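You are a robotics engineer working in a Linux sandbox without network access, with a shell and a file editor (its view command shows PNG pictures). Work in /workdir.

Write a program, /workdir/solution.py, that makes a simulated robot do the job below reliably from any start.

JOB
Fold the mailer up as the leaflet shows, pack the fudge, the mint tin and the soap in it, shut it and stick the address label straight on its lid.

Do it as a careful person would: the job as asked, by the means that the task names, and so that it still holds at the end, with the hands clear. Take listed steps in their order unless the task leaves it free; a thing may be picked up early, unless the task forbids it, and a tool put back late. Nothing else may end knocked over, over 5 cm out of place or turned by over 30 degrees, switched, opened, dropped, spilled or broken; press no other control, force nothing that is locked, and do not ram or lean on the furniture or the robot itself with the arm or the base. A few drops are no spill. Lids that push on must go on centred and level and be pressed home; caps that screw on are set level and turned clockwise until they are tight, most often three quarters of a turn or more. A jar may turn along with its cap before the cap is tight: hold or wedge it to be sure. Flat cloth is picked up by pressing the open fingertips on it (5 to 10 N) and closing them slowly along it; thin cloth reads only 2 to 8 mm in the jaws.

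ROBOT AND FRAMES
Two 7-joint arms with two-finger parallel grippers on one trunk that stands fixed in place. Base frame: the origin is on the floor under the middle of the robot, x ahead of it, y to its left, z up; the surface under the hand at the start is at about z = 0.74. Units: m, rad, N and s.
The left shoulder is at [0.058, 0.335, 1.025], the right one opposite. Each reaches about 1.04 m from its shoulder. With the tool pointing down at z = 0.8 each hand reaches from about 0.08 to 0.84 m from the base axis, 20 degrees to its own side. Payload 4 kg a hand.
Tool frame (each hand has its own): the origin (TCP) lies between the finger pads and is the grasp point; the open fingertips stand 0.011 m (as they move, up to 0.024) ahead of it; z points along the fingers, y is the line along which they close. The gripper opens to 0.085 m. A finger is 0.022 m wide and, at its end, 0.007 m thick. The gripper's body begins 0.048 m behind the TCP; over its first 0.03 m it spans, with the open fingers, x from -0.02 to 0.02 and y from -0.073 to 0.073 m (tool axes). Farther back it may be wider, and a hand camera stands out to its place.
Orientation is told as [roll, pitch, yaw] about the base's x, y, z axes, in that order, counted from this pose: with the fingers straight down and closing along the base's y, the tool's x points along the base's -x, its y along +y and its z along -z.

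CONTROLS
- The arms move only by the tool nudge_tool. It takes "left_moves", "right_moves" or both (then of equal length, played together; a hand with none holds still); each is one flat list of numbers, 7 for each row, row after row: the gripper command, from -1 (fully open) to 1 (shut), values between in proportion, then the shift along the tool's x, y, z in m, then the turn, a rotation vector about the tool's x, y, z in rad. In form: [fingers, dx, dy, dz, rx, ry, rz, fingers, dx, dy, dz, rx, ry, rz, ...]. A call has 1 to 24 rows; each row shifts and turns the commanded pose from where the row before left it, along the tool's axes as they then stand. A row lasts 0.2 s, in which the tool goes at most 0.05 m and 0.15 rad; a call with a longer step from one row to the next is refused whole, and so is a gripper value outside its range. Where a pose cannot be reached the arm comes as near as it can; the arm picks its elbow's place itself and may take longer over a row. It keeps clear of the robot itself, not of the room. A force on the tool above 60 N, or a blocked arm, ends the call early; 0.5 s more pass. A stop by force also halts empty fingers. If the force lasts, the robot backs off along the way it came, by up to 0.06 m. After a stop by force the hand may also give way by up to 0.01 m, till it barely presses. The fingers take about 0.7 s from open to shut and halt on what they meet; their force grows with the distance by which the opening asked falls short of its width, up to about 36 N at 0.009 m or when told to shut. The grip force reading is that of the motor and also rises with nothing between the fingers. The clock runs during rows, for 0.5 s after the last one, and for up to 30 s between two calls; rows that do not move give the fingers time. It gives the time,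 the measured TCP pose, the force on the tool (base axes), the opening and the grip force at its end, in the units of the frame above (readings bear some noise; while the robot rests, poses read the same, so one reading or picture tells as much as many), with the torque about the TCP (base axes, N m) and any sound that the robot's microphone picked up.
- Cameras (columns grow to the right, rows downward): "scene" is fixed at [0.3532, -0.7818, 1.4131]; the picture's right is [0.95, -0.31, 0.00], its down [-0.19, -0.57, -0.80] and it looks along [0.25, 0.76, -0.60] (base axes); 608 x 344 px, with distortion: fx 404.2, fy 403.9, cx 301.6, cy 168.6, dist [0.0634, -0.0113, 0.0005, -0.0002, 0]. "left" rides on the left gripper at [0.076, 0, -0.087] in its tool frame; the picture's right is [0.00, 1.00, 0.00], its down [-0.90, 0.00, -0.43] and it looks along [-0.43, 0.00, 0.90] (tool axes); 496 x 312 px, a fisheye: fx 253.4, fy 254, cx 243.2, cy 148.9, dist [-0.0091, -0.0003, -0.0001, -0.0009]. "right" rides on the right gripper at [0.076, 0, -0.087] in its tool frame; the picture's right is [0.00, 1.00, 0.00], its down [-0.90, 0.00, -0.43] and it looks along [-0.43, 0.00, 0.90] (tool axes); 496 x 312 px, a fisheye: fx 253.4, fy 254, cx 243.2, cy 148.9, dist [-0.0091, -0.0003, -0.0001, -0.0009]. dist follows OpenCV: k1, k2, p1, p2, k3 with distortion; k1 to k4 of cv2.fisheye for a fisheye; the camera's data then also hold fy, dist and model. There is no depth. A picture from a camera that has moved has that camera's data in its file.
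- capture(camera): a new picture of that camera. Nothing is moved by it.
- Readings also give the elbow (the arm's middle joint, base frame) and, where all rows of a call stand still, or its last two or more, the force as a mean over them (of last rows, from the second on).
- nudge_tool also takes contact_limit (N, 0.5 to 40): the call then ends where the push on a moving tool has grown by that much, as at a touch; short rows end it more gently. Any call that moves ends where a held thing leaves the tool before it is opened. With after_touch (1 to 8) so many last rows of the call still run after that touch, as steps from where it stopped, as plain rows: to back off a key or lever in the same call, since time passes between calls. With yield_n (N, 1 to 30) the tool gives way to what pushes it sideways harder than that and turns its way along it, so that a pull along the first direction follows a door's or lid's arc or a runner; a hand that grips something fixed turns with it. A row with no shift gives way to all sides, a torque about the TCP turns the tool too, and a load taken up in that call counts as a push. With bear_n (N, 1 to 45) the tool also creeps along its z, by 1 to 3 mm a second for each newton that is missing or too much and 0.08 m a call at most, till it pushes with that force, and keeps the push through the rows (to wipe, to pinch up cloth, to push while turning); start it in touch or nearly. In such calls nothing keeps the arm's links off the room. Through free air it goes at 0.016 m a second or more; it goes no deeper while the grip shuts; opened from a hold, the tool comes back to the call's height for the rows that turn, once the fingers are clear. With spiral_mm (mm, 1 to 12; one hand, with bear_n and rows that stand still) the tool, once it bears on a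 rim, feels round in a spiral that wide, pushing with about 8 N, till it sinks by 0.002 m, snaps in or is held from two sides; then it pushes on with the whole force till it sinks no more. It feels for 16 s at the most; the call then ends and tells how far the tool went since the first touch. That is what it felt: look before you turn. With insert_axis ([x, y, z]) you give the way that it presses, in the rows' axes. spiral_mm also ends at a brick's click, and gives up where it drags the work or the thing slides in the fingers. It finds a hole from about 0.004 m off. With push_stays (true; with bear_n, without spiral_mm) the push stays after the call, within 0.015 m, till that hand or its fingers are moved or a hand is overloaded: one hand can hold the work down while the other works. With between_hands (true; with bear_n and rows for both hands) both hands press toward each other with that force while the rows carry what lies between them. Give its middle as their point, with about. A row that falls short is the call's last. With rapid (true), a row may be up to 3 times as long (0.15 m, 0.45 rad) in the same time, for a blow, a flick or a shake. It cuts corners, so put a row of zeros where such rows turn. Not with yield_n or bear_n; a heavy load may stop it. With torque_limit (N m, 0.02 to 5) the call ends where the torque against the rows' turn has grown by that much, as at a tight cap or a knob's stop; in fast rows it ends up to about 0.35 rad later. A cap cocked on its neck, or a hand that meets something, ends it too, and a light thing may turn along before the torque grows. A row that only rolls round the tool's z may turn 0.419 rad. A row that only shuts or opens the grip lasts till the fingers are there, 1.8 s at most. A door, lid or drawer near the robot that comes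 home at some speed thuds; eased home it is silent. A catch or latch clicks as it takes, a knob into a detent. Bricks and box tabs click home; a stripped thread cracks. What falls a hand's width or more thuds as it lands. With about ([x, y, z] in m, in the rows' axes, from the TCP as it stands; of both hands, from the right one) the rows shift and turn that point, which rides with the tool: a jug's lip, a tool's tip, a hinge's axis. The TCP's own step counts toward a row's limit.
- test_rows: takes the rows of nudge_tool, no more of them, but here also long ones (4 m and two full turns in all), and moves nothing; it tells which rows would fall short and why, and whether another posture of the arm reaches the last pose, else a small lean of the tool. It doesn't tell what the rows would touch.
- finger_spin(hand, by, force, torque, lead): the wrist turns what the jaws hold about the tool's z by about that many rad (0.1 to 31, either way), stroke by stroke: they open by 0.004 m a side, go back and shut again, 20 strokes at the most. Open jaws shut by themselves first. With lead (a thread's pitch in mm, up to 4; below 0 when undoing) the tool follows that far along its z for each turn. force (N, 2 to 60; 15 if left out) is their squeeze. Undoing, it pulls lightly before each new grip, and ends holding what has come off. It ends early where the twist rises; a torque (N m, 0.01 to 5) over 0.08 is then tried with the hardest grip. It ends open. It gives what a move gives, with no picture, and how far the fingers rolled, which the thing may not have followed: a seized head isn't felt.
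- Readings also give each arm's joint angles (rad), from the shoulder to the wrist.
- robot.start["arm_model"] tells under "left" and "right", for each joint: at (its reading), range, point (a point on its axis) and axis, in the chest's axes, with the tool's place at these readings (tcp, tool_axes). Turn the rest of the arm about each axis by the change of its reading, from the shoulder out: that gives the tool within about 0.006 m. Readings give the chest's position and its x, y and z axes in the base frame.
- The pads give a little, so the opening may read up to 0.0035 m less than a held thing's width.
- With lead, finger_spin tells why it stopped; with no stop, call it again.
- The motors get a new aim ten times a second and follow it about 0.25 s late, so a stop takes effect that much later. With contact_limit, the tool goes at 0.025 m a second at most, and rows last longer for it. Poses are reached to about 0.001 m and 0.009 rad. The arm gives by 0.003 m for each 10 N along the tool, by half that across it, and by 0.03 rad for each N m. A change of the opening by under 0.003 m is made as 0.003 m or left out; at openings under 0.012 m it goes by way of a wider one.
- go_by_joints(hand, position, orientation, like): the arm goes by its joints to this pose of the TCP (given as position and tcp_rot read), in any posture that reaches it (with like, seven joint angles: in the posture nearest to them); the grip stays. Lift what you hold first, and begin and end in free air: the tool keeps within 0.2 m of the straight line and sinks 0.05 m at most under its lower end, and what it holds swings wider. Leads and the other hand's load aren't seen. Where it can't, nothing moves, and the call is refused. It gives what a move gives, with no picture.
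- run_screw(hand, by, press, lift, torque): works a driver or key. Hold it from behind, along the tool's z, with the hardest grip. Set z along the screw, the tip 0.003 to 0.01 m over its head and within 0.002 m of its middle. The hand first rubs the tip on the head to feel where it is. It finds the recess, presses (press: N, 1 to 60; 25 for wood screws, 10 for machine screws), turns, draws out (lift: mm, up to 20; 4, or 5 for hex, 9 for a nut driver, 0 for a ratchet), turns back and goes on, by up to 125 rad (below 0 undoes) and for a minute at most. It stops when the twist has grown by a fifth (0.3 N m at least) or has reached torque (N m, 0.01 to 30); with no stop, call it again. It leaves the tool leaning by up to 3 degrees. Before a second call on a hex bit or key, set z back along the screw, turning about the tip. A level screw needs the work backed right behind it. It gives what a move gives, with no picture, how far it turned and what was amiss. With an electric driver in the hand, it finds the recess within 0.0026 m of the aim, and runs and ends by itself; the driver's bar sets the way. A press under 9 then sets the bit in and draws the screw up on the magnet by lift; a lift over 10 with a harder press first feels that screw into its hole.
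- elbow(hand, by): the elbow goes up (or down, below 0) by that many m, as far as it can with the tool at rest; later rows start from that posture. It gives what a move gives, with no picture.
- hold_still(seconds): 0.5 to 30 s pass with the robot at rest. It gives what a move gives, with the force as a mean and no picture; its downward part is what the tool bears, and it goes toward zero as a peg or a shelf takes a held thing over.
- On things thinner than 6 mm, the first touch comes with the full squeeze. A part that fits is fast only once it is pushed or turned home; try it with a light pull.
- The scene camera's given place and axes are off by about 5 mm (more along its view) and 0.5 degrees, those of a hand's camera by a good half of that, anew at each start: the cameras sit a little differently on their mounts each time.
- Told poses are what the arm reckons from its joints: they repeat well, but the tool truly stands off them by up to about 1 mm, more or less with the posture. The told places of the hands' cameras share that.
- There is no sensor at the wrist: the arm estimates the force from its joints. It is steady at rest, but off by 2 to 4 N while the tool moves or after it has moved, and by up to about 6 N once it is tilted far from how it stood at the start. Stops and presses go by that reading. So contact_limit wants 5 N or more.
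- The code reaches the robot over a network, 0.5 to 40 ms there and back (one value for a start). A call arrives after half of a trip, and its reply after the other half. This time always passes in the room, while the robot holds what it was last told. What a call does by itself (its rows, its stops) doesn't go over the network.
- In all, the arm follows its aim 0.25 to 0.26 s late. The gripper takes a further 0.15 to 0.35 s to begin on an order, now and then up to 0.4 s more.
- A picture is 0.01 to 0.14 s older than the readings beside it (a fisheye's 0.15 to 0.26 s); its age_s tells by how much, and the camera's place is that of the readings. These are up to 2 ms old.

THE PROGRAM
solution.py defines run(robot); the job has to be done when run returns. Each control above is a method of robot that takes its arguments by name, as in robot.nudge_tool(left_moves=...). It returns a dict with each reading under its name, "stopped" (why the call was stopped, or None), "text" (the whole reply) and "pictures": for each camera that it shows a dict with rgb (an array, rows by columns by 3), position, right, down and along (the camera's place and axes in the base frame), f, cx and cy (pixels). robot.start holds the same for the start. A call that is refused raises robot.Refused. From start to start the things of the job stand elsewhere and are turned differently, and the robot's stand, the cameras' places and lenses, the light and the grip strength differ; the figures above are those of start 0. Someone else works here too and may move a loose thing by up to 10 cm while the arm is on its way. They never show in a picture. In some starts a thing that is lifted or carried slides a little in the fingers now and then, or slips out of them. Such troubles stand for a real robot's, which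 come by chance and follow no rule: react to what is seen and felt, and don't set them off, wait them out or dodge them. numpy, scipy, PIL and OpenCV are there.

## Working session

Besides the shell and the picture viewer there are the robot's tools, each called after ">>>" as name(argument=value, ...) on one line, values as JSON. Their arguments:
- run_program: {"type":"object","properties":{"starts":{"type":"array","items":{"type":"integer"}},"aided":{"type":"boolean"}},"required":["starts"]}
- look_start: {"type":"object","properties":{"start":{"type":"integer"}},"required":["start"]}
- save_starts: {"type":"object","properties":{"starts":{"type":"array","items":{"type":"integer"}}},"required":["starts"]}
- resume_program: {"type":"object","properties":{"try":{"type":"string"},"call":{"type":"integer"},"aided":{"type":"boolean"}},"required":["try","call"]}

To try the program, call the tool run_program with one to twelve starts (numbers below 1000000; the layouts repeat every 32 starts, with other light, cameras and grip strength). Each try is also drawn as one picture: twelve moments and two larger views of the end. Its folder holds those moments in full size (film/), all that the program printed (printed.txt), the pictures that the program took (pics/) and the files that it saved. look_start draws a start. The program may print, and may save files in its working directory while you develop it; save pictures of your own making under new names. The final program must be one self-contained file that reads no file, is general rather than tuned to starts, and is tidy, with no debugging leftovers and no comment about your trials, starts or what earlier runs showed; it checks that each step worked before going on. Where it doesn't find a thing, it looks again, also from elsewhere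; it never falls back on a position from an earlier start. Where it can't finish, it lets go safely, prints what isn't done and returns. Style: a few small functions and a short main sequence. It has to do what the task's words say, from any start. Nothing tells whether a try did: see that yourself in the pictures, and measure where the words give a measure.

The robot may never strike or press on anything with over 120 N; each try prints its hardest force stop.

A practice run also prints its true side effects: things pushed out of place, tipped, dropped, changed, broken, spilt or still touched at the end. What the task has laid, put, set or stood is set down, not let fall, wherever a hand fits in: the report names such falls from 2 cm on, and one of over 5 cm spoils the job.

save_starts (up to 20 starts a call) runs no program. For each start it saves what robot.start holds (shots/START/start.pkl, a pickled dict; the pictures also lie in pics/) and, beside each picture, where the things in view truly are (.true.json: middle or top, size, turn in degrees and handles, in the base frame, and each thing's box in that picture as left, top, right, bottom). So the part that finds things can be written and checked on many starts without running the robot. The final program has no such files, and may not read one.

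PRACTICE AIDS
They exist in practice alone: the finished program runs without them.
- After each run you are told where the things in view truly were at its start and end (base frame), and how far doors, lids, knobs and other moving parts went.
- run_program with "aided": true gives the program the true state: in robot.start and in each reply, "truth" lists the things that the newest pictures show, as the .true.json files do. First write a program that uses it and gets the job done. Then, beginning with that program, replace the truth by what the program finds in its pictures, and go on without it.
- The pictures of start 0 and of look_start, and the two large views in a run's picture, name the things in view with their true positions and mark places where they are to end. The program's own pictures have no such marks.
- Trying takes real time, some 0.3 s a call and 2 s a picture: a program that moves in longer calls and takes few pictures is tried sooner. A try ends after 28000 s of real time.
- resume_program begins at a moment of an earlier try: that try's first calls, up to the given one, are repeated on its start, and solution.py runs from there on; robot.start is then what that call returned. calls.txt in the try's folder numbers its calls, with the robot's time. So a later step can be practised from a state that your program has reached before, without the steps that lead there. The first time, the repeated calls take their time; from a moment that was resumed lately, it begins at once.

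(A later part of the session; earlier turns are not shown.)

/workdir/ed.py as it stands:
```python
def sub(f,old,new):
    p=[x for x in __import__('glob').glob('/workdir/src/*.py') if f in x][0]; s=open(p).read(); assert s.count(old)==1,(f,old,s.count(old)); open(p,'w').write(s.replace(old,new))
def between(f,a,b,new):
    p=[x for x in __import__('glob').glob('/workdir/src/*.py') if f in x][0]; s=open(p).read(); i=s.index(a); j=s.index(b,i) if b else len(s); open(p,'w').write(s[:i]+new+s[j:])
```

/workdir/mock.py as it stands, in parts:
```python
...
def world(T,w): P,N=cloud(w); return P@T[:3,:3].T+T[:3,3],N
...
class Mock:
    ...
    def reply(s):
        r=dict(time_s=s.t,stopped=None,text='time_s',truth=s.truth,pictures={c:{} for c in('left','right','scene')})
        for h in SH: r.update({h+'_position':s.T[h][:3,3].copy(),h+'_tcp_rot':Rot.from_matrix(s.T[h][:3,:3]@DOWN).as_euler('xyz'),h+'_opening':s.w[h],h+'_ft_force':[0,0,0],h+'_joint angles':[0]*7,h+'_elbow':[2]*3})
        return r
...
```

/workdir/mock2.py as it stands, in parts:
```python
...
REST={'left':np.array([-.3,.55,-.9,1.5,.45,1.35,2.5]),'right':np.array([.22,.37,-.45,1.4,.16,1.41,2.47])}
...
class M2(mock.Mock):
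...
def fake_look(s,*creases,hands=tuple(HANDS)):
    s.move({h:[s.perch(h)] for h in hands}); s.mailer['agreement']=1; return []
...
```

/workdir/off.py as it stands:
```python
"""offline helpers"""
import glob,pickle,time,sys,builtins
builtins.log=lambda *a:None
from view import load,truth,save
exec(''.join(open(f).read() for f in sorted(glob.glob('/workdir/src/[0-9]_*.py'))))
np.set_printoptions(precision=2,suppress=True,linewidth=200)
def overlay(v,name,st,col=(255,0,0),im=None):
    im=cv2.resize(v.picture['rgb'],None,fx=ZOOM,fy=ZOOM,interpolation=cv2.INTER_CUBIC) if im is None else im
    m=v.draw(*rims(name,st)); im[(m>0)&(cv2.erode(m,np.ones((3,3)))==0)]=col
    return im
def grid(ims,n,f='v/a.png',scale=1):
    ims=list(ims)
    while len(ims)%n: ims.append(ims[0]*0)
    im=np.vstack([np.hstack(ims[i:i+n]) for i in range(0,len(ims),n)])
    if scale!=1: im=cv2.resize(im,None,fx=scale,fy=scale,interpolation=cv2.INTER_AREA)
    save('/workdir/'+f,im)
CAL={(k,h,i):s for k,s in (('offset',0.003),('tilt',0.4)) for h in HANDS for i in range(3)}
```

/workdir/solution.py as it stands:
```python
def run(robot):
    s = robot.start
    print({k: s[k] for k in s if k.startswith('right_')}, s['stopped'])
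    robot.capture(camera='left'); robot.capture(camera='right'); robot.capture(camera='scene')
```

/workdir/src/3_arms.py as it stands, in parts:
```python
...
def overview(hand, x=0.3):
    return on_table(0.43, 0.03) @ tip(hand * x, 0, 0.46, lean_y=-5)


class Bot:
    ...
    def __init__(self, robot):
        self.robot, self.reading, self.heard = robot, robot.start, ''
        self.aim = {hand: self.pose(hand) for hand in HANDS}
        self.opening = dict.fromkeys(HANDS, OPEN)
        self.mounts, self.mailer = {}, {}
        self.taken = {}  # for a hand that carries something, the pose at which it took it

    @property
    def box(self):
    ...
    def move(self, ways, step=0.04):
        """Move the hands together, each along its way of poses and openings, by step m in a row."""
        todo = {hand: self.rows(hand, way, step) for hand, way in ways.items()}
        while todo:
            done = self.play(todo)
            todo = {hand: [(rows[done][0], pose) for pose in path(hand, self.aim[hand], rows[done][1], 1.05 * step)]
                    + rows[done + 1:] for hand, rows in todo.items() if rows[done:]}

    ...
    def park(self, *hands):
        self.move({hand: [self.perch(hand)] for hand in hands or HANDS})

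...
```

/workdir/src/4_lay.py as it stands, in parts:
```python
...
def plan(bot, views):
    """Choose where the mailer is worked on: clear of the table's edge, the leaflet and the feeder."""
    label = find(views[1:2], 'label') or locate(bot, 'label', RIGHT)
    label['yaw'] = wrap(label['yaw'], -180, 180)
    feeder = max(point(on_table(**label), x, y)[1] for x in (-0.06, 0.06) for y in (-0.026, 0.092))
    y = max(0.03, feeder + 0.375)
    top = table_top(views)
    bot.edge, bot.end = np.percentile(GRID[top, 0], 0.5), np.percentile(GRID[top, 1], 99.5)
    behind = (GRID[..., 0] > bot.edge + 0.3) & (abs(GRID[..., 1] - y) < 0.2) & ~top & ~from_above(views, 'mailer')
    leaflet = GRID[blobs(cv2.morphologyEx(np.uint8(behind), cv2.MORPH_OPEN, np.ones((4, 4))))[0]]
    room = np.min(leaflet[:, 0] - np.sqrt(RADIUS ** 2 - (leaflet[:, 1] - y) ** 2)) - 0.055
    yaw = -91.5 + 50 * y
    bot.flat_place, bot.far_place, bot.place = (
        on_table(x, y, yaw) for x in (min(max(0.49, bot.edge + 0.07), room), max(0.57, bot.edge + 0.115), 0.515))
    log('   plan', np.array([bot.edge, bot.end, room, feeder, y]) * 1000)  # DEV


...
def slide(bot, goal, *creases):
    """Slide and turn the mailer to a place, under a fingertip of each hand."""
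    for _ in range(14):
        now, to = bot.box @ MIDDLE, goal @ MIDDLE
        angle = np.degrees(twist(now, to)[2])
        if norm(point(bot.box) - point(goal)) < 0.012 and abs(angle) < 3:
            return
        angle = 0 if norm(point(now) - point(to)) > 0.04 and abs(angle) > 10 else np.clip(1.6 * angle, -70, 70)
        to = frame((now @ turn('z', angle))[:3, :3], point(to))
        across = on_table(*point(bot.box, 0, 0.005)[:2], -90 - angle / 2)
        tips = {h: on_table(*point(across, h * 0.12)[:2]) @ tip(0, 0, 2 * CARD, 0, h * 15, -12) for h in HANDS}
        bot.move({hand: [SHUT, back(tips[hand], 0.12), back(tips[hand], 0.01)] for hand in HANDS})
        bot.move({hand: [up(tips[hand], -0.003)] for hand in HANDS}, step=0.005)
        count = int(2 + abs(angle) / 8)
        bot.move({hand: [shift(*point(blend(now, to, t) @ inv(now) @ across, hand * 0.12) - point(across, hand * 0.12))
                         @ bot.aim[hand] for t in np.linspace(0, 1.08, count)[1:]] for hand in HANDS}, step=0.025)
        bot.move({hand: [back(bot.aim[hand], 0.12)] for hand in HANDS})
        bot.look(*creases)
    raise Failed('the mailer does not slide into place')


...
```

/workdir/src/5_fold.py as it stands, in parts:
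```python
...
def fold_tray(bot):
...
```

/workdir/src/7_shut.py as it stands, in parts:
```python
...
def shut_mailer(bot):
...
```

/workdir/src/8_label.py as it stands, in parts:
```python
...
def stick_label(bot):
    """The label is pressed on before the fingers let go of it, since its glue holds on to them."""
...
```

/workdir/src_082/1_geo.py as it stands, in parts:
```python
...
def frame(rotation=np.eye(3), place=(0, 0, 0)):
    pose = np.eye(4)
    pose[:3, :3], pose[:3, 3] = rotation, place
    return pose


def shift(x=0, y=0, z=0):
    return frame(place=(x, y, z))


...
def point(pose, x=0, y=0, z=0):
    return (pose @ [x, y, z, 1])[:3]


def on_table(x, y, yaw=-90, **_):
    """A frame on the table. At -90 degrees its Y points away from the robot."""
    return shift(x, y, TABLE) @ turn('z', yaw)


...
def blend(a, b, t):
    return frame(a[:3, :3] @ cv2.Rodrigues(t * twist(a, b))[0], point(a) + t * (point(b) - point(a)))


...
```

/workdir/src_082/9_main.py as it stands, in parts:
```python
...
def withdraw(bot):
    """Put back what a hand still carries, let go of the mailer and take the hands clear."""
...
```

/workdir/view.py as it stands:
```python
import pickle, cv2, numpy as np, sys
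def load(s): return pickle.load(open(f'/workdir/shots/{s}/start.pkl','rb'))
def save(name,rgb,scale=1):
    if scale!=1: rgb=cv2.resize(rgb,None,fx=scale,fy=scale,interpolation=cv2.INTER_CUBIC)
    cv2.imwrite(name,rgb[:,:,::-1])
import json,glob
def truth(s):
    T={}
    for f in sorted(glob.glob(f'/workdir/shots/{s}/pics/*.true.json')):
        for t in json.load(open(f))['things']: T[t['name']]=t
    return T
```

```bash
cd /workdir && python3 - <<'E'
from ed import *
sub('4_',"""    feeder = max(point(on_table(**label), x, y)[1] for x in (-0.06, 0.06) for y in (-0.026, 0.092))
    y = max(0.03, feeder + 0.375)
""","""    bot.feeder = max(point(on_table(**label), x, y)[1] for x in (-0.06, 0.06) for y in (-0.026, 0.092))
    y = max(0.03, bot.feeder + 0.375)
""")
sub('4_',"room, feeder, y]","room, bot.feeder, y]")
sub('4_',"""        tips = {h: on_table(*point(across, h * 0.12)[:2]) @ tip(0, 0, 2 * CARD, 0, h * 15, -12) for h in HANDS}
""","""        out = {LEFT: -0.12, RIGHT: np.clip(point(across)[1] - bot.feeder - 0.105, 0.04, 0.12)}
        tips = {h: on_table(*point(across, out[h])[:2]) @ tip(0, 0, 2 * CARD, 0, h * 15, -12) for h in HANDS}
""")
sub('4_',"""        bot.move({hand: [shift(*point(blend(now, to, t) @ inv(now) @ across, hand * 0.12) - point(across, hand * 0.12))
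""","""        bot.move({hand: [shift(*point(blend(now, to, t) @ inv(now) @ across, out[hand]) - point(across, out[hand]))
""")
sub('4_','''"""Slide and turn the mailer to a place, under a fingertip of each hand."""''','''"""Slide and turn the mailer to a place, under a fingertip of each hand. The right one keeps off the feeder."""''')
sub('3_',"""        self.taken = {}  # for a hand that carries something, the pose at which it took it
""","""        self.taken = {}  # for a hand that carries something, the pose at which it took it
        self.edge = self.end = self.feeder = None  # x of the table's near edge, y of its left end and of the feeder's
""")
E
for r in 065_start109 065_start104 065_start99; do grep -m4 "slide" runs/$r/moves.txt | sed 's/ J[-0-9.,]*//g' | cut -c1-200; echo; done; cat rl.py; python3 rl.py 079 | head -40
```

```text
87 slide:626<lay_out:644 t122 l:e-0,-1,1 F1,1,-2 w0 g32 r:e0,0,7 F-4,-1,14 w0 g33
88 slide:627<lay_out:644 t123 l:e-1,-1,3 F-1,3,4 w0 g32 r:e-0,-1,16 F-12,0,31 w0 g33
89 slide:629<lay_out:644 t126 l:e1,-3,2 F0,-2,3 w0 g32 r:e-0,-1,2 F-3,-2,6 w0 g33 | (0.528, -0.057, -33.0, 0)
90 slide:631<lay_out:644 t127 l:e-1,-1,0 F2,-1,-1 w0 g32 r:e-0,-0,0 F-2,1,-0 w0 g34

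88 slide:626<lay_out:644 t129 l:e0,-1,1 F-2,-2,-1 w0 g26 r:e-1,0,0 F1,1,0 w0 g18
89 slide:627<lay_out:644 t131 l:e1,0,3 F-1,1,3 w0 g27 r:e-1,-0,3 F-3,1,6 w0 g18
90 slide:629<lay_out:644 t132 l:e2,-2,3 F0,-4,3 w0 g26 r:e1,-1,3 F1,-1,6 w0 g18 | (0.535, 0.053, -21.0, 0)
91 slide:631<lay_out:644 t134 l:e1,0,-0 F-1,-1,-2 w0 g26 r:e-1,-0,0 F0,2,-2 w0 g18 | (0.534, 0.053, -21.0, 0)

67 slide:626<lay_out:644 t90 l:e-0,-0,-0 F-1,0,1 w0 g28 r:e-1,1,0 F-2,1,4 w0 g26
68 slide:627<lay_out:644 t91 l:e-0,0,3 F-1,1,6 w0 g28 r:e-1,-2,9 F-8,-0,21 w0 g26 | (0.499, -0.137, -15.0, 0)
69 slide:629<lay_out:644 t93 l:e1,-2,3 F-0,-4,8 w0 g28 r:e0,-2,3 F-1,-5,9 w0 g26 | (0.489, -0.011, -17.0, 0)
70 slide:631<lay_out:644 t94 l:e-0,0,-1 F-0,-0,1 w0 g28 r:e-0,-0,-0 F-1,2,0 w0 g25 | (0.488, -0.01, -17.0, 0)

import glob,re,sys
for r in sorted(glob.glob(f'runs/{sys.argv[1]}*')):
    L=open(r+'/moves.txt').read().split('\n'); out=[];cur=None
    for l in L:
        if ' roll_in:' in l.split('<')[0] and l[0].isdigit():
            if cur is None: cur=[]; out.append(cur)
            m=re.search(r'F(-?\d+),(-?\d+),(-?\d+)',l); i=re.search(r'[LR]i=(\d+)',l)
            cur.append((f'{m[2]},{m[3]}' if m else 'w')+(f'/{i[1]}' if i else ''))
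        elif 'heard' in l and cur: cur[-1]+='*'
        elif l.startswith('  look'):
            if cur is None: pre=l.split('err')[-1].split()[0]
            else: cur.append('pre '+pre)
            cur=None
    for c in out: print(r[14:],' '.join(c[7:]))
126 -0,-2/121 w/120 -2,0/123 -5,0/122 -3,15/111 -3,17/100* -2,23/100 -2,28/92 -2,33/90 -1,40/87 1,46/86 w/86 -1,-2/86 1,0/86 1,-0 pre -0.0,1.1,0.7
126 2,-0/124 w/120 5,2/124 6,1/88 2,14/111 2,17/99* 2,23/99 1,28/88 0,32/91 -1,38/88 -2,42/87 -3,48/86 w/89 2,-1/86 -0,1/89 0,0 pre 1.5,-0.8,0.2
127 1,2/121 w/120 -2,3/123 -2,4/122 -2,18/100* -2,26/99 -3,29/93 -2,34/91 -2,41/88 -1,48/87 w/86 3,0/87 4,1/87 5,0 pre -1.7,0.6,-0.9
127 4,1/122 w/120 5,2/89 7,-0/123 6,13/116 5,16/110 4,19/100* 2,23/89 2,27/93 1,30/92 1,35/90 -1,39/88 -2,44/89 -4,48/86 w/89 3,-1/86 1,1/89 -0,-1 pre 0.6,0.9,0.3
128 -0,-1/121 w/120 -3,2/123 -6,1/123 -4,14/104 -4,19/99* -4,23/97 -2,29/91 -2,35/88 -1,41/86 0,48/86 w -2,-1/86 -1,-1/87 0,0 pre -0.6,-1.8,-0.4
128 -1,1/122 w/120 2,-1/124 8,0/124 4,13/111 5,16/100* 4,21 3,26/93 2,30/91 1,36/88 -0,42/86 -1,48/86 w/89 -2,-1/86 -2,-0 1,-0 pre -0.4,-0.4,-0.5
129 -0,-0/122 w/120 -4,3/124 -9,3/124 -7,16/102 -6,24/99* -6,26/93 -4,33/91 -3,39/88 -3,43/86 -2,50/86 w -2,0/86 -1,2 -2,-0 pre -0.2,-1.3,-0.4
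129 1,-2/121 w/120 3,0/124 7,-2/124 4,9/88 2,13/109 3,16/99* 1,20 1,25/93 -0,29/92 -2,34/88 -3,37/87 -4,43/86 -4,46/86 w/89 1,-3/86 -1,-2/89 -1,-2 pre 0.8,-1.4,0.2
132 -3,0/122 w/120 -2,2/123 -6,-0/123 -3,15/100* -2,20/100 -2,25/92 -3,30/91 -2,37/89 -1,43/89 0,50/88 w/87 1,-4/88 1,-1/88 -1,-1 pre -1.6,0.7,-0.4
132 0,0/124 w/120 2,1/124 6,1/124 2,13/115 3,16/89 2,19/99* -0,25/98 0,28/92 -1,32/90 -2,37/87 -3,41/86 -5,46/86 w/89 2,-2/86 0,-1/87 -2,-1 pre 0.2,-0.7,-0.7
133 -4,2/121 w/120 -6,4/123 -9,2/122 -9,14/101 -8,20/100* -7,26/98 -6,32/92 -6,38/91 -4,44/90 -3,52/89 w/87 -5,-1/87 -3,0/87 -3,1 pre -2.0,0.2,-0.4
133 2,2/122 w/120 3,1/124 6,1/123 4,12/116 3,16/110 2,20/99* 2,24 0,28/93 -0,32/91 -2,38/89 -3,42/87 -4,47/86 w/89 1,0/86 -1,1/89 -0,2 pre 0.1,-0.8,-0.4
137 2,0/121 w/120 -2,2/123 -4,2/123 -3,16/101 -1,21/100* -2,26/96 -1,32/92 0,38/89 1,44/88 2,49/87 w/86 1,-0/86 2,1 2,-0 pre -1.1,-0.6,-0.4
137 2,-2/121 w/120 5,1/124 7,0/124 4,12/88 4,15/110 5,19/88* 4,23 3,28/92 2,34/90 1,37/88 -0,42/86 -2,48/88 w/86 4,-2/86 2,-1/86 1,0 pre -0.3,-0.9,0.2
139 2,-0/123 w/120 -1,2/123 -6,1/123 -2,15/109 -4,19/99* -2,25/96 -2,30/92 -2,36/88 -1,42/86 0,50/86 w 2,-2/86 1,-0 1,-1 pre -2.5,-0.0,0.9
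139 3,-2/122 w/121 4,-1/123 7,-1/123 6,12/115 6,15/107 5,19/100* 3,23/99 3,26/93 2,30/92 0,36/89 -1,40/87 -2,45/86 -4,50 w/86 3,-2/86 0,-0/89 1,-0 pre 0.0,-0.6,-0.5
140 2,-3/122 w/120 -2,-1/124 -6,-1/124 -3,15/108 -3,18/100* -3,23/99 -2,28/91 -2,33/89 -0,40/86 -1,46 0,52/86 w -0,-4/86 1,-3/86 2,-2 pre 1.0,-1.3,0.7
140 2,-0/121 w/120 2,-1/124 7,-0/123 4,15/88 3,16/104 3,22/99* 2,25/98 2,30/92 1,36/89 -0,39/88 -1,45/86 -3,51/86 w/89 4,-1/86 -3,-2/89 0,1 pre 0.9,0.5,0.1
147 -2,-0/122 w/120 -5,2/123 -7,1/123 -5,14/113 -5,19/100* -4,26/100 -3,30/92 -3,35/90 -2,40/88 -1,45/86 0,52/86 w -1,-0/86 0,1/87 0,-1 pre -1.0,0.3,0.4
150 1,-1/121 w/120 -3,-2/124 -5,-2/124 -3,14/104 -2,19/98* -1,25/91 -1,30/89 -1,34/87 1,40/86 1,46 3,52/86 w 1,-1/86 0,-3 -0,-1 pre -0.4,-1.8,-0.6
150 2,-1/122 w/121 4,2/124 6,-0/123 5,14/114 4,16/104 3,20/100* 2,25/97 1,30/93 0,34/90 -1,40/88 -1,44/86 -2,49/86 w/88 1,-2/86 -1,0/89 -1,-1 pre 0.3,-1.0,0.1
152 1,-2/124 w/120 -2,-2/123 -4,-1 -4,14/104 -4,19/99* -3,23/93 -2,29/91 -1,36/87 -0,40/86 1,47/86 w 0,-2/87 1,-2 2,-1 pre -1.5,-0.0,0.4
152 0,-2/88 w -1,-3/89 -4,-2/90 -3,10/90 -2,15 -2,21/90 -1,27/90 -1,33/87 0,38/86 1,44 2,51 w/86 1,-3/86 2,-2/87 2,-2 pre -1.5,-0.0,0.4
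152 0,-1/88 w 0,-2/88 -3,-2/89 -5,9/90 -4,16 -3,21 -2,28/89 -2,34/87 -2,38/86 -2,44 -1,50/86 w -0,-3/86 0,-2/87 0,-2 pre -1.5,-0.0,0.4
```

```bash
cd /workdir && cat mock2.py; cat t16.py; cat mg.py
```

```text
"""kinematic dry run with IK for the src/ program"""
from off import *
import mock, builtins
from scipy.optimize import lsq_linear
builtins.mark=lambda *a:None
AM=load(0)['arm_model']
def fk(h,q):
    m=AM[h]; T=shift(z=1.025); P=[];A=[]
    for a,p,d in zip(np.array(m['axis']),np.array(m['point']),q-np.array(m['at'])):
        P.append(point(T,*p)); A.append(T[:3,:3]@a); R=cv2.Rodrigues(a/norm(a)*d)[0]; T=T@frame(R,p-R@p)
    T=T@frame(np.array(m['tool_axes']).T,m['tcp']); A=np.array(A)
    return T,np.r_[np.cross(A,point(T)-P).T,A.T]
REST={'left':np.array([-.3,.55,-.9,1.5,.45,1.35,2.5]),'right':np.array([.22,.37,-.45,1.4,.16,1.41,2.47])}
def ik(h,q,G):
    lo,hi=np.array(AM[h]['range']).T; W=np.array([1,1,1,.3,.3,.3])
    for i in range(12):
        T,J=fk(h,q); e=np.r_[point(G)-point(T),T[:3,:3]@twist(T,G)]
        if i>1 and norm(e*W)<1e-4: break
        pull=(REST[h]-q)*np.array([1,1,1,1,1,0,0])*(0.02 if i==0 else 0)
        q=q+lsq_linear(np.r_[J*W[:,None],0.02*np.eye(7)],np.r_[e*W,0.02*pull],(np.maximum(lo-q,-.3)-1e-9,np.minimum(hi-q,.3)+1e-9),method='bvls').x
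    return q,norm(e[:3]),norm(e[3:])
class M2(mock.Mock):
    def __init__(s,verbose=0):
        s.q={h:REST[h].copy() for h in REST}; s.v=verbose; s.bad=[]
        mock.Mock.__init__(s,0,0,0)
        for h in REST: s.T[h]=fk(h,s.q[h])[0]
        s.start=s.reply()
    def reply(s):
        r=mock.Mock.reply(s); r['text']='heard: click'
        for h in REST: r[h+'_joint angles']=s.q[h]; r[h+'_grip_force']=4; r[h+'_opening']=s.w[h]
        return r
    def nudge_tool(s,**k):
        M={h:np.reshape(k[h+'_moves'],(-1,7)) for h in REST if h+'_moves' in k}
        best=(1,); short={h:(0,0) for h in M}; low={h:(1,'') for h in M}; mar={h:(9,0) for h in M}
        for i in range(len(next(iter(M.values())))):
            for h in M:
                r=M[h][i]; s.T[h]=s.T[h]@frame(cv2.Rodrigues(r[4:])[0],r[1:4]); s.w[h]=(1-r[0])*.0425
                assert norm(r[1:4])<=.05 and norm(r[4:])<=.15
                s.q[h],a,b=ik(h,s.q[h],s.T[h]); short[h]=max(short[h],(a,b))
                g=np.abs(np.array(AM[h]["range"])-s.q[h][:,None]).min(1)[:6]; mar[h]=min(mar[h],(g.min(),g.argmin()+1))
                P,N=mock.world(s.T[h],s.w[h]); m=N!='pad'; j=P[m,2].argmin(); low[h]=min(low[h],(P[m,2][j]-.74,str(N[m][j])))
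            best=min(best,mock.clearance(s.T['left'],s.w['left'],s.T['right'],s.w['right'])); s.t+=.2
        s.t+=.5; o=''
        if best[0]<.006: o+=f' HANDS {best[0]*1000:.0f} {best[1]}-{best[2]}'
        for h in M:
            if short[h][0]>.0007: o+=f' SHORT {h} {short[h][0]*1000:.0f}mm {short[h][1]:.2f}'
            if mar[h][0]<.1: o+=f' J{mar[h][1]} {h}'
            if low[h][0]<.007: o+=f' LOW {h} {low[h][0]*1000:.0f} {low[h][1]}'
        if o: s.bad.append(o)
        if (o and s.v>=0) or s.v>0:
            f=sys._getframe(1)
            while f.f_code.co_name in('move','go','play'): f=f.f_back
            print(f'{f.f_code.co_name}+{f.f_lineno-f.f_code.co_firstlineno}',o,*[h[0]+str(s.q[h].round(1)) for h in M])
        return s.reply()
def fake_look(s,*creases,hands=tuple(HANDS)):
    s.move({h:[s.perch(h)] for h in hands}); s.mailer['agreement']=1; return []
Bot.look=fake_look
def newbot(x,y,yaw=-90,v=0):
    b=Bot(M2(v)); b.mailer=dict(x=x,y=y,yaw=yaw); b.place=on_table(x,y,yaw); b.move({h:[overview(h)] for h in HANDS}); b.park(); return b
if __name__=='__main__':
    b=newbot(*map(float,sys.argv[1:5]))
    for f in sys.argv[5:]: eval(f if '(' in f else f+'(b)')
    print('time',round(b.robot.t))
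"""IK dry run of labelling / goods handling over the layouts, with jitter"""
from mock2 import *
import off, multiprocessing; off.TR={}
PL={}
for f in sorted(glob.glob('runs/0[5-9]*/log.txt')):
    m=re.search(r'plan \[(.*)\]',open(f).read())
    if m and len(m[1].split())==5: PL[int(f.split('start')[1].split('/')[0])%32]=np.array(m[1].split(),float)/1000
def label(a):
    s,j=a; rng=np.random.default_rng(s+100*j); t=truth(s)['address label']
    st=dict(x=t['centre'][0]+(j>0)*rng.uniform(-.04,.06),y=t['centre'][1]+(j>0)*rng.uniform(-.05,.05),yaw=t['yaw'] if j==0 else rng.uniform(-132,-48),agreement=1)
    b=newbot(.53,.02,v=-1); b.views=lambda *h:[]
    off.find=lambda v,n:dict(st); off.track=lambda v,n,s:dict(st)
    off.label_offset=lambda b,h,p:None if b.taken and h==RIGHT else np.eye(4)
    stick_label(b)
    return f"{s}.{j} {st['x']:.2f},{st['y']:.2f},{st['yaw']:.0f}"+''.join(b.robot.bad) if b.robot.bad else ''
def goods(a):
    s,j=a; rng=np.random.default_rng(s+100*j); T=truth(s)
    W={n:dict(x=T[n]['centre'][0]+(j>0)*rng.uniform(-.03,.08),y=T[n]['centre'][1]+(j>0)*rng.uniform(-.05,.05),yaw=T[n]['yaw']+(j>0)*rng.uniform(0,180),agreement=1) for n in GOODS}
    b=newbot(*T['mailer']['centre'][:2],T['mailer']['yaw'],v=-1); b.views=lambda *h:[]; b.robot.bad.clear(); ev=[]
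    y=max(.03,max(point(on_table(*T['address label']['centre'][:2],T['address label']['yaw']), x, y)[1] for x in (-0.06, 0.06) for y in (-0.026, 0.092))+.375); b.edge=min(.47,min(w['x'] for w in W.values())-.06,T['mailer']['centre'][0]-.12); b.end=max(.58,max(w['y'] for w in W.values())+.08)
    b.edge,b.end,room,_,y=PL.get(s,PL[14]); b.flat_place=on_table(min(max(0.49, b.edge + 0.07), room),y,-91.5+50*y); b.place=on_table(.515,y,-91.5+50*y)
    off.find=lambda v,n:dict(W[n]); off.track=lambda v,n,s:dict(W[n]); off.check_held=lambda *a:None
    off.from_above=lambda *a:np.ones(GRID.shape[:2],bool)
    def pick2(b,n,c): b.n=n; return pick(b,n,c)
    def set2(b,pose,o):
        d=point(pose)-point(b.taken[LEFT]); W[b.n]['x']+=d[0]; W[b.n]['y']+=d[1]; set_down(b,pose,o); ev.append(b.n[0])
    def rake2(b,n,st):
        rake(b,n,st); p=np.array([st['x'],st['y']]); d=(p-SHOULDER[:2]); p-=d/norm(d)*.05; W[n].update(x=p[0],y=p[1]); ev.append('R'+n[0])
    off.pick,off.set_down,off.rake=pick2,set2,rake2
    try:
        make_room(b,GOODS); ev.append('|'); b.mailer={'x':.53,'y':.02,'yaw':-90,('top',RIGHT):90}; b.park(); pack_goods(b)
    except Failed as e: ev.append(str(e))
    bad=[x for x in b.robot.bad]
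    return f"{s}.{j} {' '.join(ev)}"+''.join(bad) if bad or len(ev)>7 or len(ev[-1])>1 else ''
if __name__=='__main__':
    cv2.setNumThreads(1)
    for o in multiprocessing.Pool(2).imap(globals()[sys.argv[1]],[(s,j) for j in range(int(sys.argv[2])) for s in range(32)]):
        if o: print(o[:260])
"""mg.py PREFIX... : margins of the step checks over runs"""
import glob,re,sys,numpy as np
from collections import defaultdict
D=defaultdict(list)
for a in sys.argv[1:]:
  for f in sorted(glob.glob(f'runs/{a}*/log.txt')):
    L=open(f).read().split('\n'); n=f.split('/')[1].replace('_start',':'); last=None; looks=0
    for l in L:
        if l.startswith('  look'):
            last=l; looks+=1; D['q'].append((float(re.search(r' q([\d.]+)',l)[1]),n))
            m=re.search(r'err (\S+)',l)
            if m:
                for k,v in zip(('ex','ey','eyaw'),m[1].split(',')): D[k].append((float(v),n+'@'+l.split()[1]))
        elif l.startswith('=='):
            name=l.split(' call')[0][3:]
            if '(' in name and last and 'pack' not in name and 'stick' not in name:
                for k,v in re.findall(r'(\w+)=(-?\d+)',last): D[name+' '+k].append((int(v),n))
            if '(' in name: D['n '+name].append((looks,n))
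            looks=0
        for key,pat in (('inside',r'inside (\d+)'),('inhand',r'in hand \D+([\d.]+)'),('cal',r'calibrate ([\d.]+)'),('felt',r'felt (\S+)'),('labq',r'label \{.*?agreement:([\d.]+)')):
            m=re.search(pat,l)
            if m: D[key].append((float(m[1]),n))
    for i,l in enumerate([l for l in L if 'label off' in l]): D[f'laboff{i}'].append((float(re.search(r'agreement:([\d.e-]+)',l)[1]),n))
    s=[l.split()[-2:] for l in L if 'squeeze fudge' in l]
    if s: D['fudge F'].append((max(float(x[1]) for x in s),n)); D['fudge short'].append((max(float(x[0]) for x in s),n))
for k,v in D.items():
    v.sort()
    if not(k.startswith('n ') and v[0][0]==v[-1][0]): print(f'{k:26s} {v[0][0]} ({v[0][1]}) {v[1][0] if len(v)>1 else ""} .. {v[len(v)//2][0]} .. {v[-2][0] if len(v)>1 else ""} {v[-1][0]} ({v[-1][1]})')
```

```bash
cd /workdir && cat > fo.py <<'E'
"""fo.py PREFIX.. : force / pose-error outliers per call site"""
import glob,re,sys,numpy as np
from collections import defaultdict
for a in sys.argv[1:]:
    D=defaultdict(list)
    for f in sorted(glob.glob(f'runs/{a}*/moves.txt')):
        n=f.split('start')[1].split('/')[0]
        for l in open(f):
            if not l[0].isdigit(): continue
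            c,site=l.split()[:2]
            for h,e,F in re.findall(r' ([lr]):e(\S+) F(\S+)',l):
                D[site,h].append((np.linalg.norm(np.array(F.split(','),float)),np.linalg.norm(np.array(e.split(','),float)),f'{n}@{c}',F,e))
    for k,v in D.items():
        mf,me=np.median([x[0] for x in v]),np.median([x[1] for x in v])
        o=[f'{x[2]} F{x[3]} e{x[4]}' for x in v if x[0]>mf+9 or x[1]>me+4.5]
        if o: print(a,*k,f'med {mf:.0f}N {me:.0f}mm n{len(v)}:','; '.join(o[:4]),f'(+{len(o)-4})' if len(o)>4 else '')
E
python3 fo.py 065 078 079; sed -n 1,40p mock.py
```

```text
065 put_aside:594<make_room:611 l med 2N 1mm n27: 110@56 F0,1,1 e43,-177,-1; 110@74 F-2,2,0 e78,-178,-0 
065 slide:626<lay_out:644 r med 2N 1mm n52: 109@87 F-4,-1,14 e0,0,7 
065 slide:627<lay_out:644 r med 7N 3mm n52: 109@88 F-12,0,31 e-0,-1,16; 99@68 F-8,-0,21 e-1,-2,9 
065 fold_ears:747<<genexpr>:851 r med 2N 1mm n22: 102@226 F0,1,2 e-0,-1,-28; 104@215 F1,2,1 e-0,-1,-29; 106@200 F0,0,-1 e1,-1,-29; 109@206 F1,2,-2 e0,-0,-29 (+6)
065 fold_ears:747<<genexpr>:851 l med 2N 15mm n24: 102@243 F2,1,-2 e-1,0,-28; 103@196 F0,1,-1 e-1,1,-30; 104@232 F0,-1,-1 e0,0,-28; 106@217 F-2,1,-2 e-0,1,-29 (+8)
065 roll_in:839<<genexpr>:851 l med 30N 16mm n120: 102@313 F-6,-1,41 e0,-5,21; 102@314 F-7,0,47 e0,-5,24; 103@266 F-6,-2,42 e1,-4,20; 103@267 F-7,-1,48 e1,-4,23 (+31)
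065 roll_in:839<<genexpr>:851 r med 29N 17mm n107: 102@372 F-7,2,42 e0,5,24; 102@373 F-9,1,48 e0,5,27; 103@324 F-8,0,31 e-1,6,21; 103@325 F-9,-1,36 e-1,6,23 (+34)
065 pack:906<<genexpr>:851 l med 2N 1mm n35: 109@412 F1,0,-1 e0,0,-63 
065 shut_lid:1002<<genexpr>:851 l med 2N 13mm n22: 102@539 F2,1,-0 e-0,1,-27; 103@491 F1,-1,0 e0,-0,-35; 104@526 F-0,-1,-1 e-0,-0,-35; 106@512 F-0,1,1 e-0,0,-26 (+7)
065 shut_lid:1002<<genexpr>:851 r med 2N 62mm n22: 102@539 F0,0,2 e27,96,-74; 103@491 F-0,1,-1 e28,99,-82; 104@526 F-0,1,-1 e25,101,-82; 106@512 F1,-0,0 e28,95,-73 (+7)
065 stick_label:1119<<genexpr>:851 r med 3N 1mm n12: 98@518 F-0,2,2 e-4,1,-4 
065 press_label:1102<stick_label:1123 l med 2N 1mm n55: 102@578 F1,2,0 e0,1,6; 102@581 F1,-0,-0 e8,-0,15; 104@567 F0,-1,-1 e2,1,15; 104@570 F1,-0,-3 e-48,-1,14 (+21)
065 stick_label:1124<<genexpr>:851 l med 2N 1mm n11: 98@528 F-0,-1,-1 e-0,-2,11 
065 let_go:664<withdraw:1145 l med 2N 1mm n11: 98@531 F-1,0,-0 e-2,-1,8 
065 withdraw:1146<run:1162 l med 2N 1mm n11: 98@532 F-1,-1,-1 e-1,-1,7 
065 withdraw:1147<run:1162 l med 1N 1mm n23: 98@533 F0,0,0 e-2,-1,7; 98@534 F-0,-1,-1 e-2,-2,6 
065 home:431<lay_out:639 l med 2N 234mm n5: 104@1 F1,0,-2 e-119,-26,232; 106@1 F1,1,-2 e-96,-57,234 
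078 home:434<lay_out:641 l med 2N 233mm n6: 114@1 F1,-2,-0 e-116,-114,230; 123@1 F0,0,1 e-143,-128,238 
078 fold_ears:749<<genexpr>:850 r med 1N 1mm n19: 113@199 F-1,-1,0 e0,-0,-29; 115@192 F-0,1,-1 e-1,-0,-30; 116@186 F-0,-0,1 e0,-0,-29; 117@200 F0,1,2 e-0,0,-29 (+4)
078 fold_ears:749<<genexpr>:850 l med 2N 14mm n22: 113@216 F2,-1,-0 e-1,1,-29; 114@239 F0,-1,-1 e0,1,-29; 115@209 F-0,1,-1 e-1,1,-29; 116@203 F-1,-2,-1 e0,0,-29 (+7)
078 roll_in:838<<genexpr>:850 l med 34N 18mm n70: 113@284 F-8,-3,44 e1,-6,21; 113@285 F-9,-2,50 e1,-6,24; 114@308 F-8,-0,45 e0,-5,23; 114@309 F-7,-0,51 e0,-5,26 (+15)
078 roll_in:838<<genexpr>:850 r med 31N 22mm n89: 113@344 F-12,-3,41 e-1,8,26; 113@345 F-13,-4,44 e-1,8,29; 113@346 F-14,-5,48 e-1,8,32; 114@368 F-10,-1,45 e-1,8,26 (+25)
078 pack:907<<genexpr>:850 l med 2N 1mm n40: 113@406 F1,1,0 e-56,131,-75; 114@400 F-0,-0,-0 e51,86,-75; 121@386 F-1,-0,-0 e143,150,-76; 121@407 F-1,0,-1 e56,59,-74 
078 set_down:579<pack:913 l med 2N 1mm n33: 121@435 F-3,3,14 e-1,-1,8 
078 set_down:581<pack:913 l med 2N 1mm n33: 121@436 F-0,1,-0 e-1,-2,8 
078 shut_lid:1003<<genexpr>:850 l med 2N 14mm n22: 113@530 F1,1,-0 e0,1,-26; 114@554 F2,-2,0 e-0,0,-36; 115@503 F-0,1,-3 e-1,-0,-36; 116@496 F0,-1,-0 e0,0,-35 (+7)
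078 shut_lid:1003<<genexpr>:850 r med 1N 62mm n22: 113@530 F2,1,-0 e27,96,-75; 114@554 F-1,-1,2 e26,100,-82; 115@503 F-1,1,0 e25,100,-83; 116@496 F-0,0,-0 e25,100,-83 (+7)
078 reach_label:1041<stick_label:1110 r med 1N 1mm n21: 115@516 F-1,-0,0 e-53,9,38 
078 press_label:1103<stick_label:1124 l med 2N 1mm n52: 113@569 F2,1,0 e0,1,6; 113@572 F-2,-0,-2 e-0,-1,10; 113@575 F1,1,-0 e-28,0,14; 114@593 F0,-2,1 e0,-0,7 (+18)
079 fold_ears:772<<genexpr>:873 r med 1N 14mm n24: 126@193 F-2,-1,-0 e1,-0,-29; 127@193 F1,2,0 e-0,-0,-29; 128@232 F-2,0,0 e-0,-0,-29; 129@194 F-1,-1,-1 e-1,-0,-30 (+8)
079 fold_ears:772<<genexpr>:873 l med 2N 14mm n24: 126@210 F-0,1,1 e-1,0,-28; 127@210 F0,2,2 e-1,1,-29; 128@249 F1,-0,-0 e-1,-0,-29; 129@211 F-3,0,2 e1,0,-29 (+8)
079 roll_in:861<<genexpr>:873 l med 34N 18mm n88: 126@279 F-10,1,46 e1,-5,24; 127@278 F-7,-1,48 e1,-6,21; 128@318 F-10,0,48 e-1,-5,24; 129@279 F-8,-3,43 e-0,-4,21 (+19)
079 roll_in:861<<genexpr>:873 r med 31N 22mm n81: 126@337 F-12,-2,42 e-0,7,24; 126@338 F-13,-3,48 e-0,8,27; 127@337 F-9,-1,39 e-2,7,27; 127@338 F-11,-2,44 e-2,8,30 (+20)
079 pack:930<<genexpr>:873 l med 2N 1mm n32: 140@390 F1,1,-2 e0,0,-23 
079 pack:935<<genexpr>:873 l med 2N 1mm n31: 133@353 F1,0,1 e-29,180,78 
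079 set_down:598<pack:936 l med 2N 1mm n30: 140@368 F-1,3,9 e1,-1,6 
079 set_down:600<pack:936 l med 2N 1mm n30: 140@369 F1,2,-1 e1,-1,6 
079 shut_lid:1026<<genexpr>:873 l med 2N 14mm n20: 126@502 F-1,0,0 e0,-0,-51; 127@504 F0,3,0 e-1,1,-37; 128@540 F-0,-1,1 e1,1,-26; 129@506 F-2,-1,1 e-1,-0,-34 (+6)
079 shut_lid:1026<<genexpr>:873 r med 2N 62mm n20: 126@502 F1,1,-1 e26,108,-96; 127@504 F0,0,0 e28,99,-82; 128@540 F-2,0,-1 e27,96,-74; 129@506 F-1,0,-3 e27,100,-82 (+6)
079 press_label:1126<stick_label:1147 l med 2N 1mm n55: 126@541 F-1,0,2 e-0,1,6; 126@544 F-1,-0,-0 e-0,0,7; 126@547 F0,1,1 e-18,0,14; 127@543 F1,1,2 e-0,0,7 (+21)
079 stick_label:1148<<genexpr>:873 l med 2N 1mm n11: 129@554 F-0,-0,2 e19,-75,-100 
079 home:442<lay_out:664 l med 2N 237mm n6: 127@1 F-0,3,1 e-76,-49,229; 128@1 F1,-0,-0 e-100,-8,223; 129@1 F-2,-0,1 e-97,-209,204 
"""kinematic dry run: python3 mock.py x y yaw  (solution.py) -> reach / hand-hand clearance per call"""
import sys, numpy as np
from scipy.spatial import cKDTree
from scipy.spatial.transform import Rotation as Rot
DOWN = np.diag([-1.0, 1.0, -1.0])
def boxp(x0,x1,y0,y1,z0,z1,d=0.006):
    g=[np.linspace(a,b,max(2,int(abs(b-a)/d)+1)) for a,b in((x0,x1),(y0,y1),(z0,z1))]
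    I=np.stack(np.meshgrid(*[np.arange(len(a)) for a in g],indexing='ij'),-1).reshape(-1,3)
    keep=((I==0)|(I==[len(a)-1 for a in g])).any(1)
    return np.stack(np.meshgrid(*g,indexing='ij'),-1).reshape(-1,3)[keep]
_c={}
def cloud(w):
    w=round(w,2)
    if w in _c: return _c[w]
    t=np.sqrt(0.0575**2-(w/2-0.0057)**2)-0.033; P=[];N=[]
    def add(n,p): P.append(p); N.extend([n]*len(p))
    for s in(1,-1):
        add('pad',boxp(-.011,.011,s*w/2,s*(w/2+.0075),t-.04,t))
        a=np.array([w/2+.031,t-.047]); b=np.array([.062+.011*min(1,w/.04),-.064-.02*w/.085])
        for k in np.linspace(0,1,9):
            y,z=a+k*(b-a); add('link',boxp(-.019,.019,s*(y-.025),s*y,z-.002,z+.002))
    th=np.linspace(0,6.28,36)
    for z in np.arange(-.32,-.047,.008):
        r=.047 if z<-.14 else .04
        add('body',np.c_[(r if z<-.078 else .02)*np.cos(th),r*np.sin(th),th*0+z])
    add('cam',boxp(.058,.096,-.02,.02,-.115,-.078)); add('bracket',boxp(.04,.085,-.025,.025,-.17,-.11))
    add('box',boxp(-.07,-.04,-.02,.02,-.125,-.095))
    _c[w]=np.vstack(P),np.array(N); return _c[w]
SH={'left':np.array([.058,.335,1.025]),'right':np.array([.058,-.335,1.025])}
def reach(h,T):
    W=T[:3,3]-.3095*T[:3,2]; d=np.linalg.norm(W-SH[h]); return min(d-.245,.733-d)
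def world(T,w): P,N=cloud(w); return P@T[:3,:3].T+T[:3,3],N
def clearance(TL,wl,TR,wr):
    A,NA=world(TL,wl);B,NB=world(TR,wr); d,i=cKDTree(A).query(B,distance_upper_bound=.05); k=d.argmin()
    return (d[k],NA[i[k]],NB[k]) if np.isfinite(d[k]) else (.05,'','')
class Mock:
    class Refused(Exception): pass
    def __init__(s,x,y,yaw):
        s.T={h:np.eye(4) for h in SH}; s.w={h:.085 for h in SH}; s.t=0; s.n=0; s.yaw={h:0 for h in SH}
        for h,p in(('left',[.5,.25,1.0]),('right',[.45,-.25,1.05])): s.T[h][:3,:3]=DOWN; s.T[h][:3,3]=p
```

```bash
cd /workdir && grep -n "in hand\|inside\|== pack\|>>" runs/078_start121/log.txt | sed -n 1,40p | cut -c1-200 | grep -v "press_label\|roll_in\|hold\|slide"; echo; grep -n "in hand\|inside\|== pack\|>>" runs/079_start140/log.txt | cut -c1-200| grep -v "press_label\|roll_in\|hold\|slide"; cat sh2.py | head -30
```

```text
33:   >> 225 fold_ears:749 stopped in row 3 (left hand): the held thing left the tool; the commanded pose is now the measured one
63:   >> 386 pack:907 stopped in row 6 (left hand): the held thing left the tool; the commanded pose is now the measured one
64:   inside 0 261
68:   >> 407 pack:907 stopped in row 8 (left hand): the held thing left the tool; the commanded pose is now the measured one
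69:   inside 0 2287
74:   in hand mint tin 0.5667 [499.5 291.6 850. ] [([0.499, 0.291, 0.837], 0)]
75:   inside 200 2660
76:== pack('mint tin',) call 440 t758
80:   in hand soap 0.8 [499.6 291.3 850. ] [([0.498, 0.291, 0.842], 0)]
81:   inside 171 214
82:== pack('soap',) call 470 t798
86:   in hand fudge 0.8333 [499.3 291.5 850. ] [([0.499, 0.291, 0.842], 0)]
87:   inside 288 288
88:== pack('fudge',) call 499 t835
89:== pack_goods call 499 t835
101:   >> 561 shut_lid:1003 stopped in row 3 (right hand): the held thing left the tool; the commanded pose is now the measured one

26:   >> 183 fold_ears:772 stopped in row 3 (right hand): the held thing left the tool; the commanded pose is now the measured one
29:   >> 200 fold_ears:772 stopped in row 3 (left hand): the held thing left the tool; the commanded pose is now the measured one
67:   in hand mint tin 0.6333 [498.8 291.2 850. ] [([0.498, 0.291, 0.842], 0)]
68:   inside 221 455
69:== pack('mint tin',) call 373 t669
72:   >> 390 pack:930 stopped in row 12 (left hand): the held thing left the tool; the commanded pose is now the measured one
73:   inside 0 162
78:   in hand soap 0.8667 [498.9 291.1 850. ] [([0.498, 0.291, 0.843], 0)]
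79:   inside 161 225
80:== pack('soap',) call 423 t726
84:   in hand fudge 0.8667 [499.4 291.2 850. ] [([0.499, 0.29, 0.841], 0)]
85:   inside 289 289
86:== pack('fudge',) call 452 t762
87:== pack_goods call 452 t762
99:   >> 514 shut_lid:1026 stopped in row 3 (right hand): the held thing left the tool; the commanded pose is now the measured one
"""sh2.py run idx... : overlay shots"""
from off import *
def shots(run):
    S,M=pickle.load(open(sorted(glob.glob(f'/workdir/runs/{run}'))[-1]+'/shots2.pkl','rb'))
    return S,M
def V(p,M): return View(LEFT if p['cam']=='left' else RIGHT,p,M)
if __name__=='__main__':
    ims=[]
    for a in sys.argv[1:]:
        if 'start' in a: S,M=shots(a); continue
        p=[p for p in S if p['call']<=int(a[1:])][-1] if a[0]=='c' else S[int(a)]; v=V(p,M)
        im=overlay(v,'mailer',p['state']) if 'state' in p else cv2.resize(p['rgb'],None,fx=2,fy=2,interpolation=cv2.INTER_CUBIC)
        cv2.putText(im,f"{p['call']}{p['cam'][0]} {p['where']}",(3,26),0,1,(255,0,0),2); ims.append(im)
    grid(ims,min(len(ims),2 if len(ims)<=4 else 3),scale=0.7 if len(ims)<=4 else 0.55)
```

```bash
cd /workdir && sed -n 40,60p mock.py; cat off.py | head -20; cat > t21.py <<'E'
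"""clearance of the right hand from the feeder over the layouts (poses only)"""
from mock2 import *
import off, multiprocessing; off.TR={}
class M3(M2):
    def nudge_tool(s,**k):
        f=sys._getframe(1)
        while f.f_code.co_name in('move','go','play'): f=f.f_back
        for h in REST:
            for r in np.reshape(k.get(h+'_moves',[]),(-1,7)):
                s.T[h]=s.T[h]@frame(cv2.Rodrigues(r[4:])[0],r[1:4]); s.w[h]=(1-r[0])*.0425
                P,N=mock.world(s.F@s.T[h],s.w[h]); d=norm(np.maximum(abs(P-[0,.033,.0375])-[.06,.059,.0375],0),axis=1); j=d.argmin()
                n=f.f_code.co_name+h[0]; s.gap[n]=min(s.gap.get(n,(1,)),(d[j],str(N[j])))
        return s.reply()
def one(s):
    T=truth(s); t=T['address label']; m=T['mailer']; L=on_table(*t['centre'][:2],t['yaw'])
    r=M3(); r.F=inv(L); r.gap={}; b=Bot(r); b.mailer=dict(x=m['centre'][0],y=m['centre'][1],yaw=m['yaw']); b.move({h:[overview(h)] for h in HANDS})
    b.feeder=max(point(L,x,y)[1] for x in(-.06,.06) for y in(-.026,.092)); y=max(.03,b.feeder+.375)
    b.flat_place,b.far_place,b.place=(on_table(x,y,-91.5+50*y) for x in(.49,.57,.515)); b.views=lambda *h:[]
    def slide2(b,goal,*c):
        def look(*a,**k): fake_look(b,*a,**k); b.mailer.update(x=point(goal)[0],y=y,yaw=-91.5+50*y)
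        b.look=look; slide(b,goal,*c); del b.look
    off.slide=slide2; b.park(); slide2(b,b.flat_place); fold_tray(b); shut_mailer(b)
    st=dict(x=t['centre'][0],y=t['centre'][1],yaw=t['yaw'],agreement=1)
    off.find=lambda v,n:dict(st); off.track=lambda v,n,s:dict(st); off.label_offset=lambda b,h,p:None if b.taken and h==RIGHT else np.eye(4)
    stick_label(b); withdraw(b)
    return f'{s} '+' '.join(f'{k}:{v[0]*1000:.0f}{v[1]}' for k,v in r.gap.items() if v[0]<.035 and v[1]!='pad')
if __name__=='__main__':
    cv2.setNumThreads(1)
    for o in multiprocessing.Pool(2).imap(one,range(32)): print(o)
E
time python3 t21.py
```

```text
        for h,p in(('left',[.5,.25,1.0]),('right',[.45,-.25,1.05])): s.T[h][:3,:3]=DOWN; s.T[h][:3,3]=p
        s.truth=[dict(name='mailer',centre=[x,y,.741],yaw=yaw,tilt=0)]; s.start=s.reply()
    def reply(s):
        r=dict(time_s=s.t,stopped=None,text='time_s',truth=s.truth,pictures={c:{} for c in('left','right','scene')})
        for h in SH: r.update({h+'_position':s.T[h][:3,3].copy(),h+'_tcp_rot':Rot.from_matrix(s.T[h][:3,:3]@DOWN).as_euler('xyz'),h+'_opening':s.w[h],h+'_ft_force':[0,0,0],h+'_joint angles':[0]*7,h+'_elbow':[2]*3})
        return r
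    def capture(s,camera): return s.reply()
    def hold_still(s,seconds): s.t+=seconds; return s.reply()
    def nudge_tool(s,**k):
        M={h:np.reshape(k[h+'_moves'],(-1,7)) for h in SH if h+'_moves' in k}; s.n+=1
        best=(1,);rc={h:1 for h in M};low={h:(1,'') for h in M}
        for i in range(len(next(iter(M.values())))):
            for h in M:
                r=M[h][i];D=np.eye(4);D[:3,3]=r[1:4];D[:3,:3]=Rot.from_rotvec(r[4:]).as_matrix(); s.T[h]=s.T[h]@D; s.w[h]=(1-r[0])*.0425
                s.yaw[h]-=np.degrees(r[6])
                rc[h]=min(rc[h],reach(h,s.T[h])); P,N=world(s.T[h],s.w[h]); m=N!='pad'; j=P[m,2].argmin(); low[h]=min(low[h],(P[m,2][j]-.74,str(N[m][j])))
            best=min(best,clearance(s.T['left'],s.w['left'],s.T['right'],s.w['right'])); s.t+=.2
        s.t+=.5; o=''
        if best[0]<.015: o+=f' HANDS {best[0]*1000:.0f} {best[1]}-{best[2]}'
        for h in M:
            if rc[h]<.02: o+=f' REACH {h} {rc[h]*1000:.0f}'
"""offline helpers"""
import glob,pickle,time,sys,builtins
builtins.log=lambda *a:None
from view import load,truth,save
exec(''.join(open(f).read() for f in sorted(glob.glob('/workdir/src/[0-9]_*.py'))))
np.set_printoptions(precision=2,suppress=True,linewidth=200)
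def overlay(v,name,st,col=(255,0,0),im=None):
    im=cv2.resize(v.picture['rgb'],None,fx=ZOOM,fy=ZOOM,interpolation=cv2.INTER_CUBIC) if im is None else im
    m=v.draw(*rims(name,st)); im[(m>0)&(cv2.erode(m,np.ones((3,3)))==0)]=col
    return im
def grid(ims,n,f='v/a.png',scale=1):
    ims=list(ims)
    while len(ims)%n: ims.append(ims[0]*0)
    im=np.vstack([np.hstack(ims[i:i+n]) for i in range(0,len(ims),n)])
    if scale!=1: im=cv2.resize(im,None,fx=scale,fy=scale,interpolation=cv2.INTER_AREA)
    save('/workdir/'+f,im)
CAL={(k,h,i):s for k,s in (('offset',0.003),('tilt',0.4)) for h in HANDS for i in range(3)}
0 
1 shut_lidr:33cam
2 roll_inr:27body
3 slider:21link roll_inr:26body
4 
5 roll_inr:34body
6 
7 roll_inr:24body
8 slider:28link roll_inr:23body
9 
10 roll_inr:22body
11 
12 roll_inr:29body
13 slider:22link
14 
15 
16 roll_inr:19body
17 roll_inr:19body shut_lidr:33cam
18 roll_inr:17body
19 
20 roll_inr:34body
21 roll_inr:23body
22 
23 roll_inr:18body
24 
25 roll_inr:27body shut_lidr:34cam
26 
27 roll_inr:30body shut_lidr:32cam
28 roll_inr:20body
29 roll_inr:19body shut_lidr:19cam
30 
31 
real	0m12.443s
user	0m23.654s
sys	0m0.173s
```

```bash
cd /workdir && ./mk2
```

```text
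1273 lines
```

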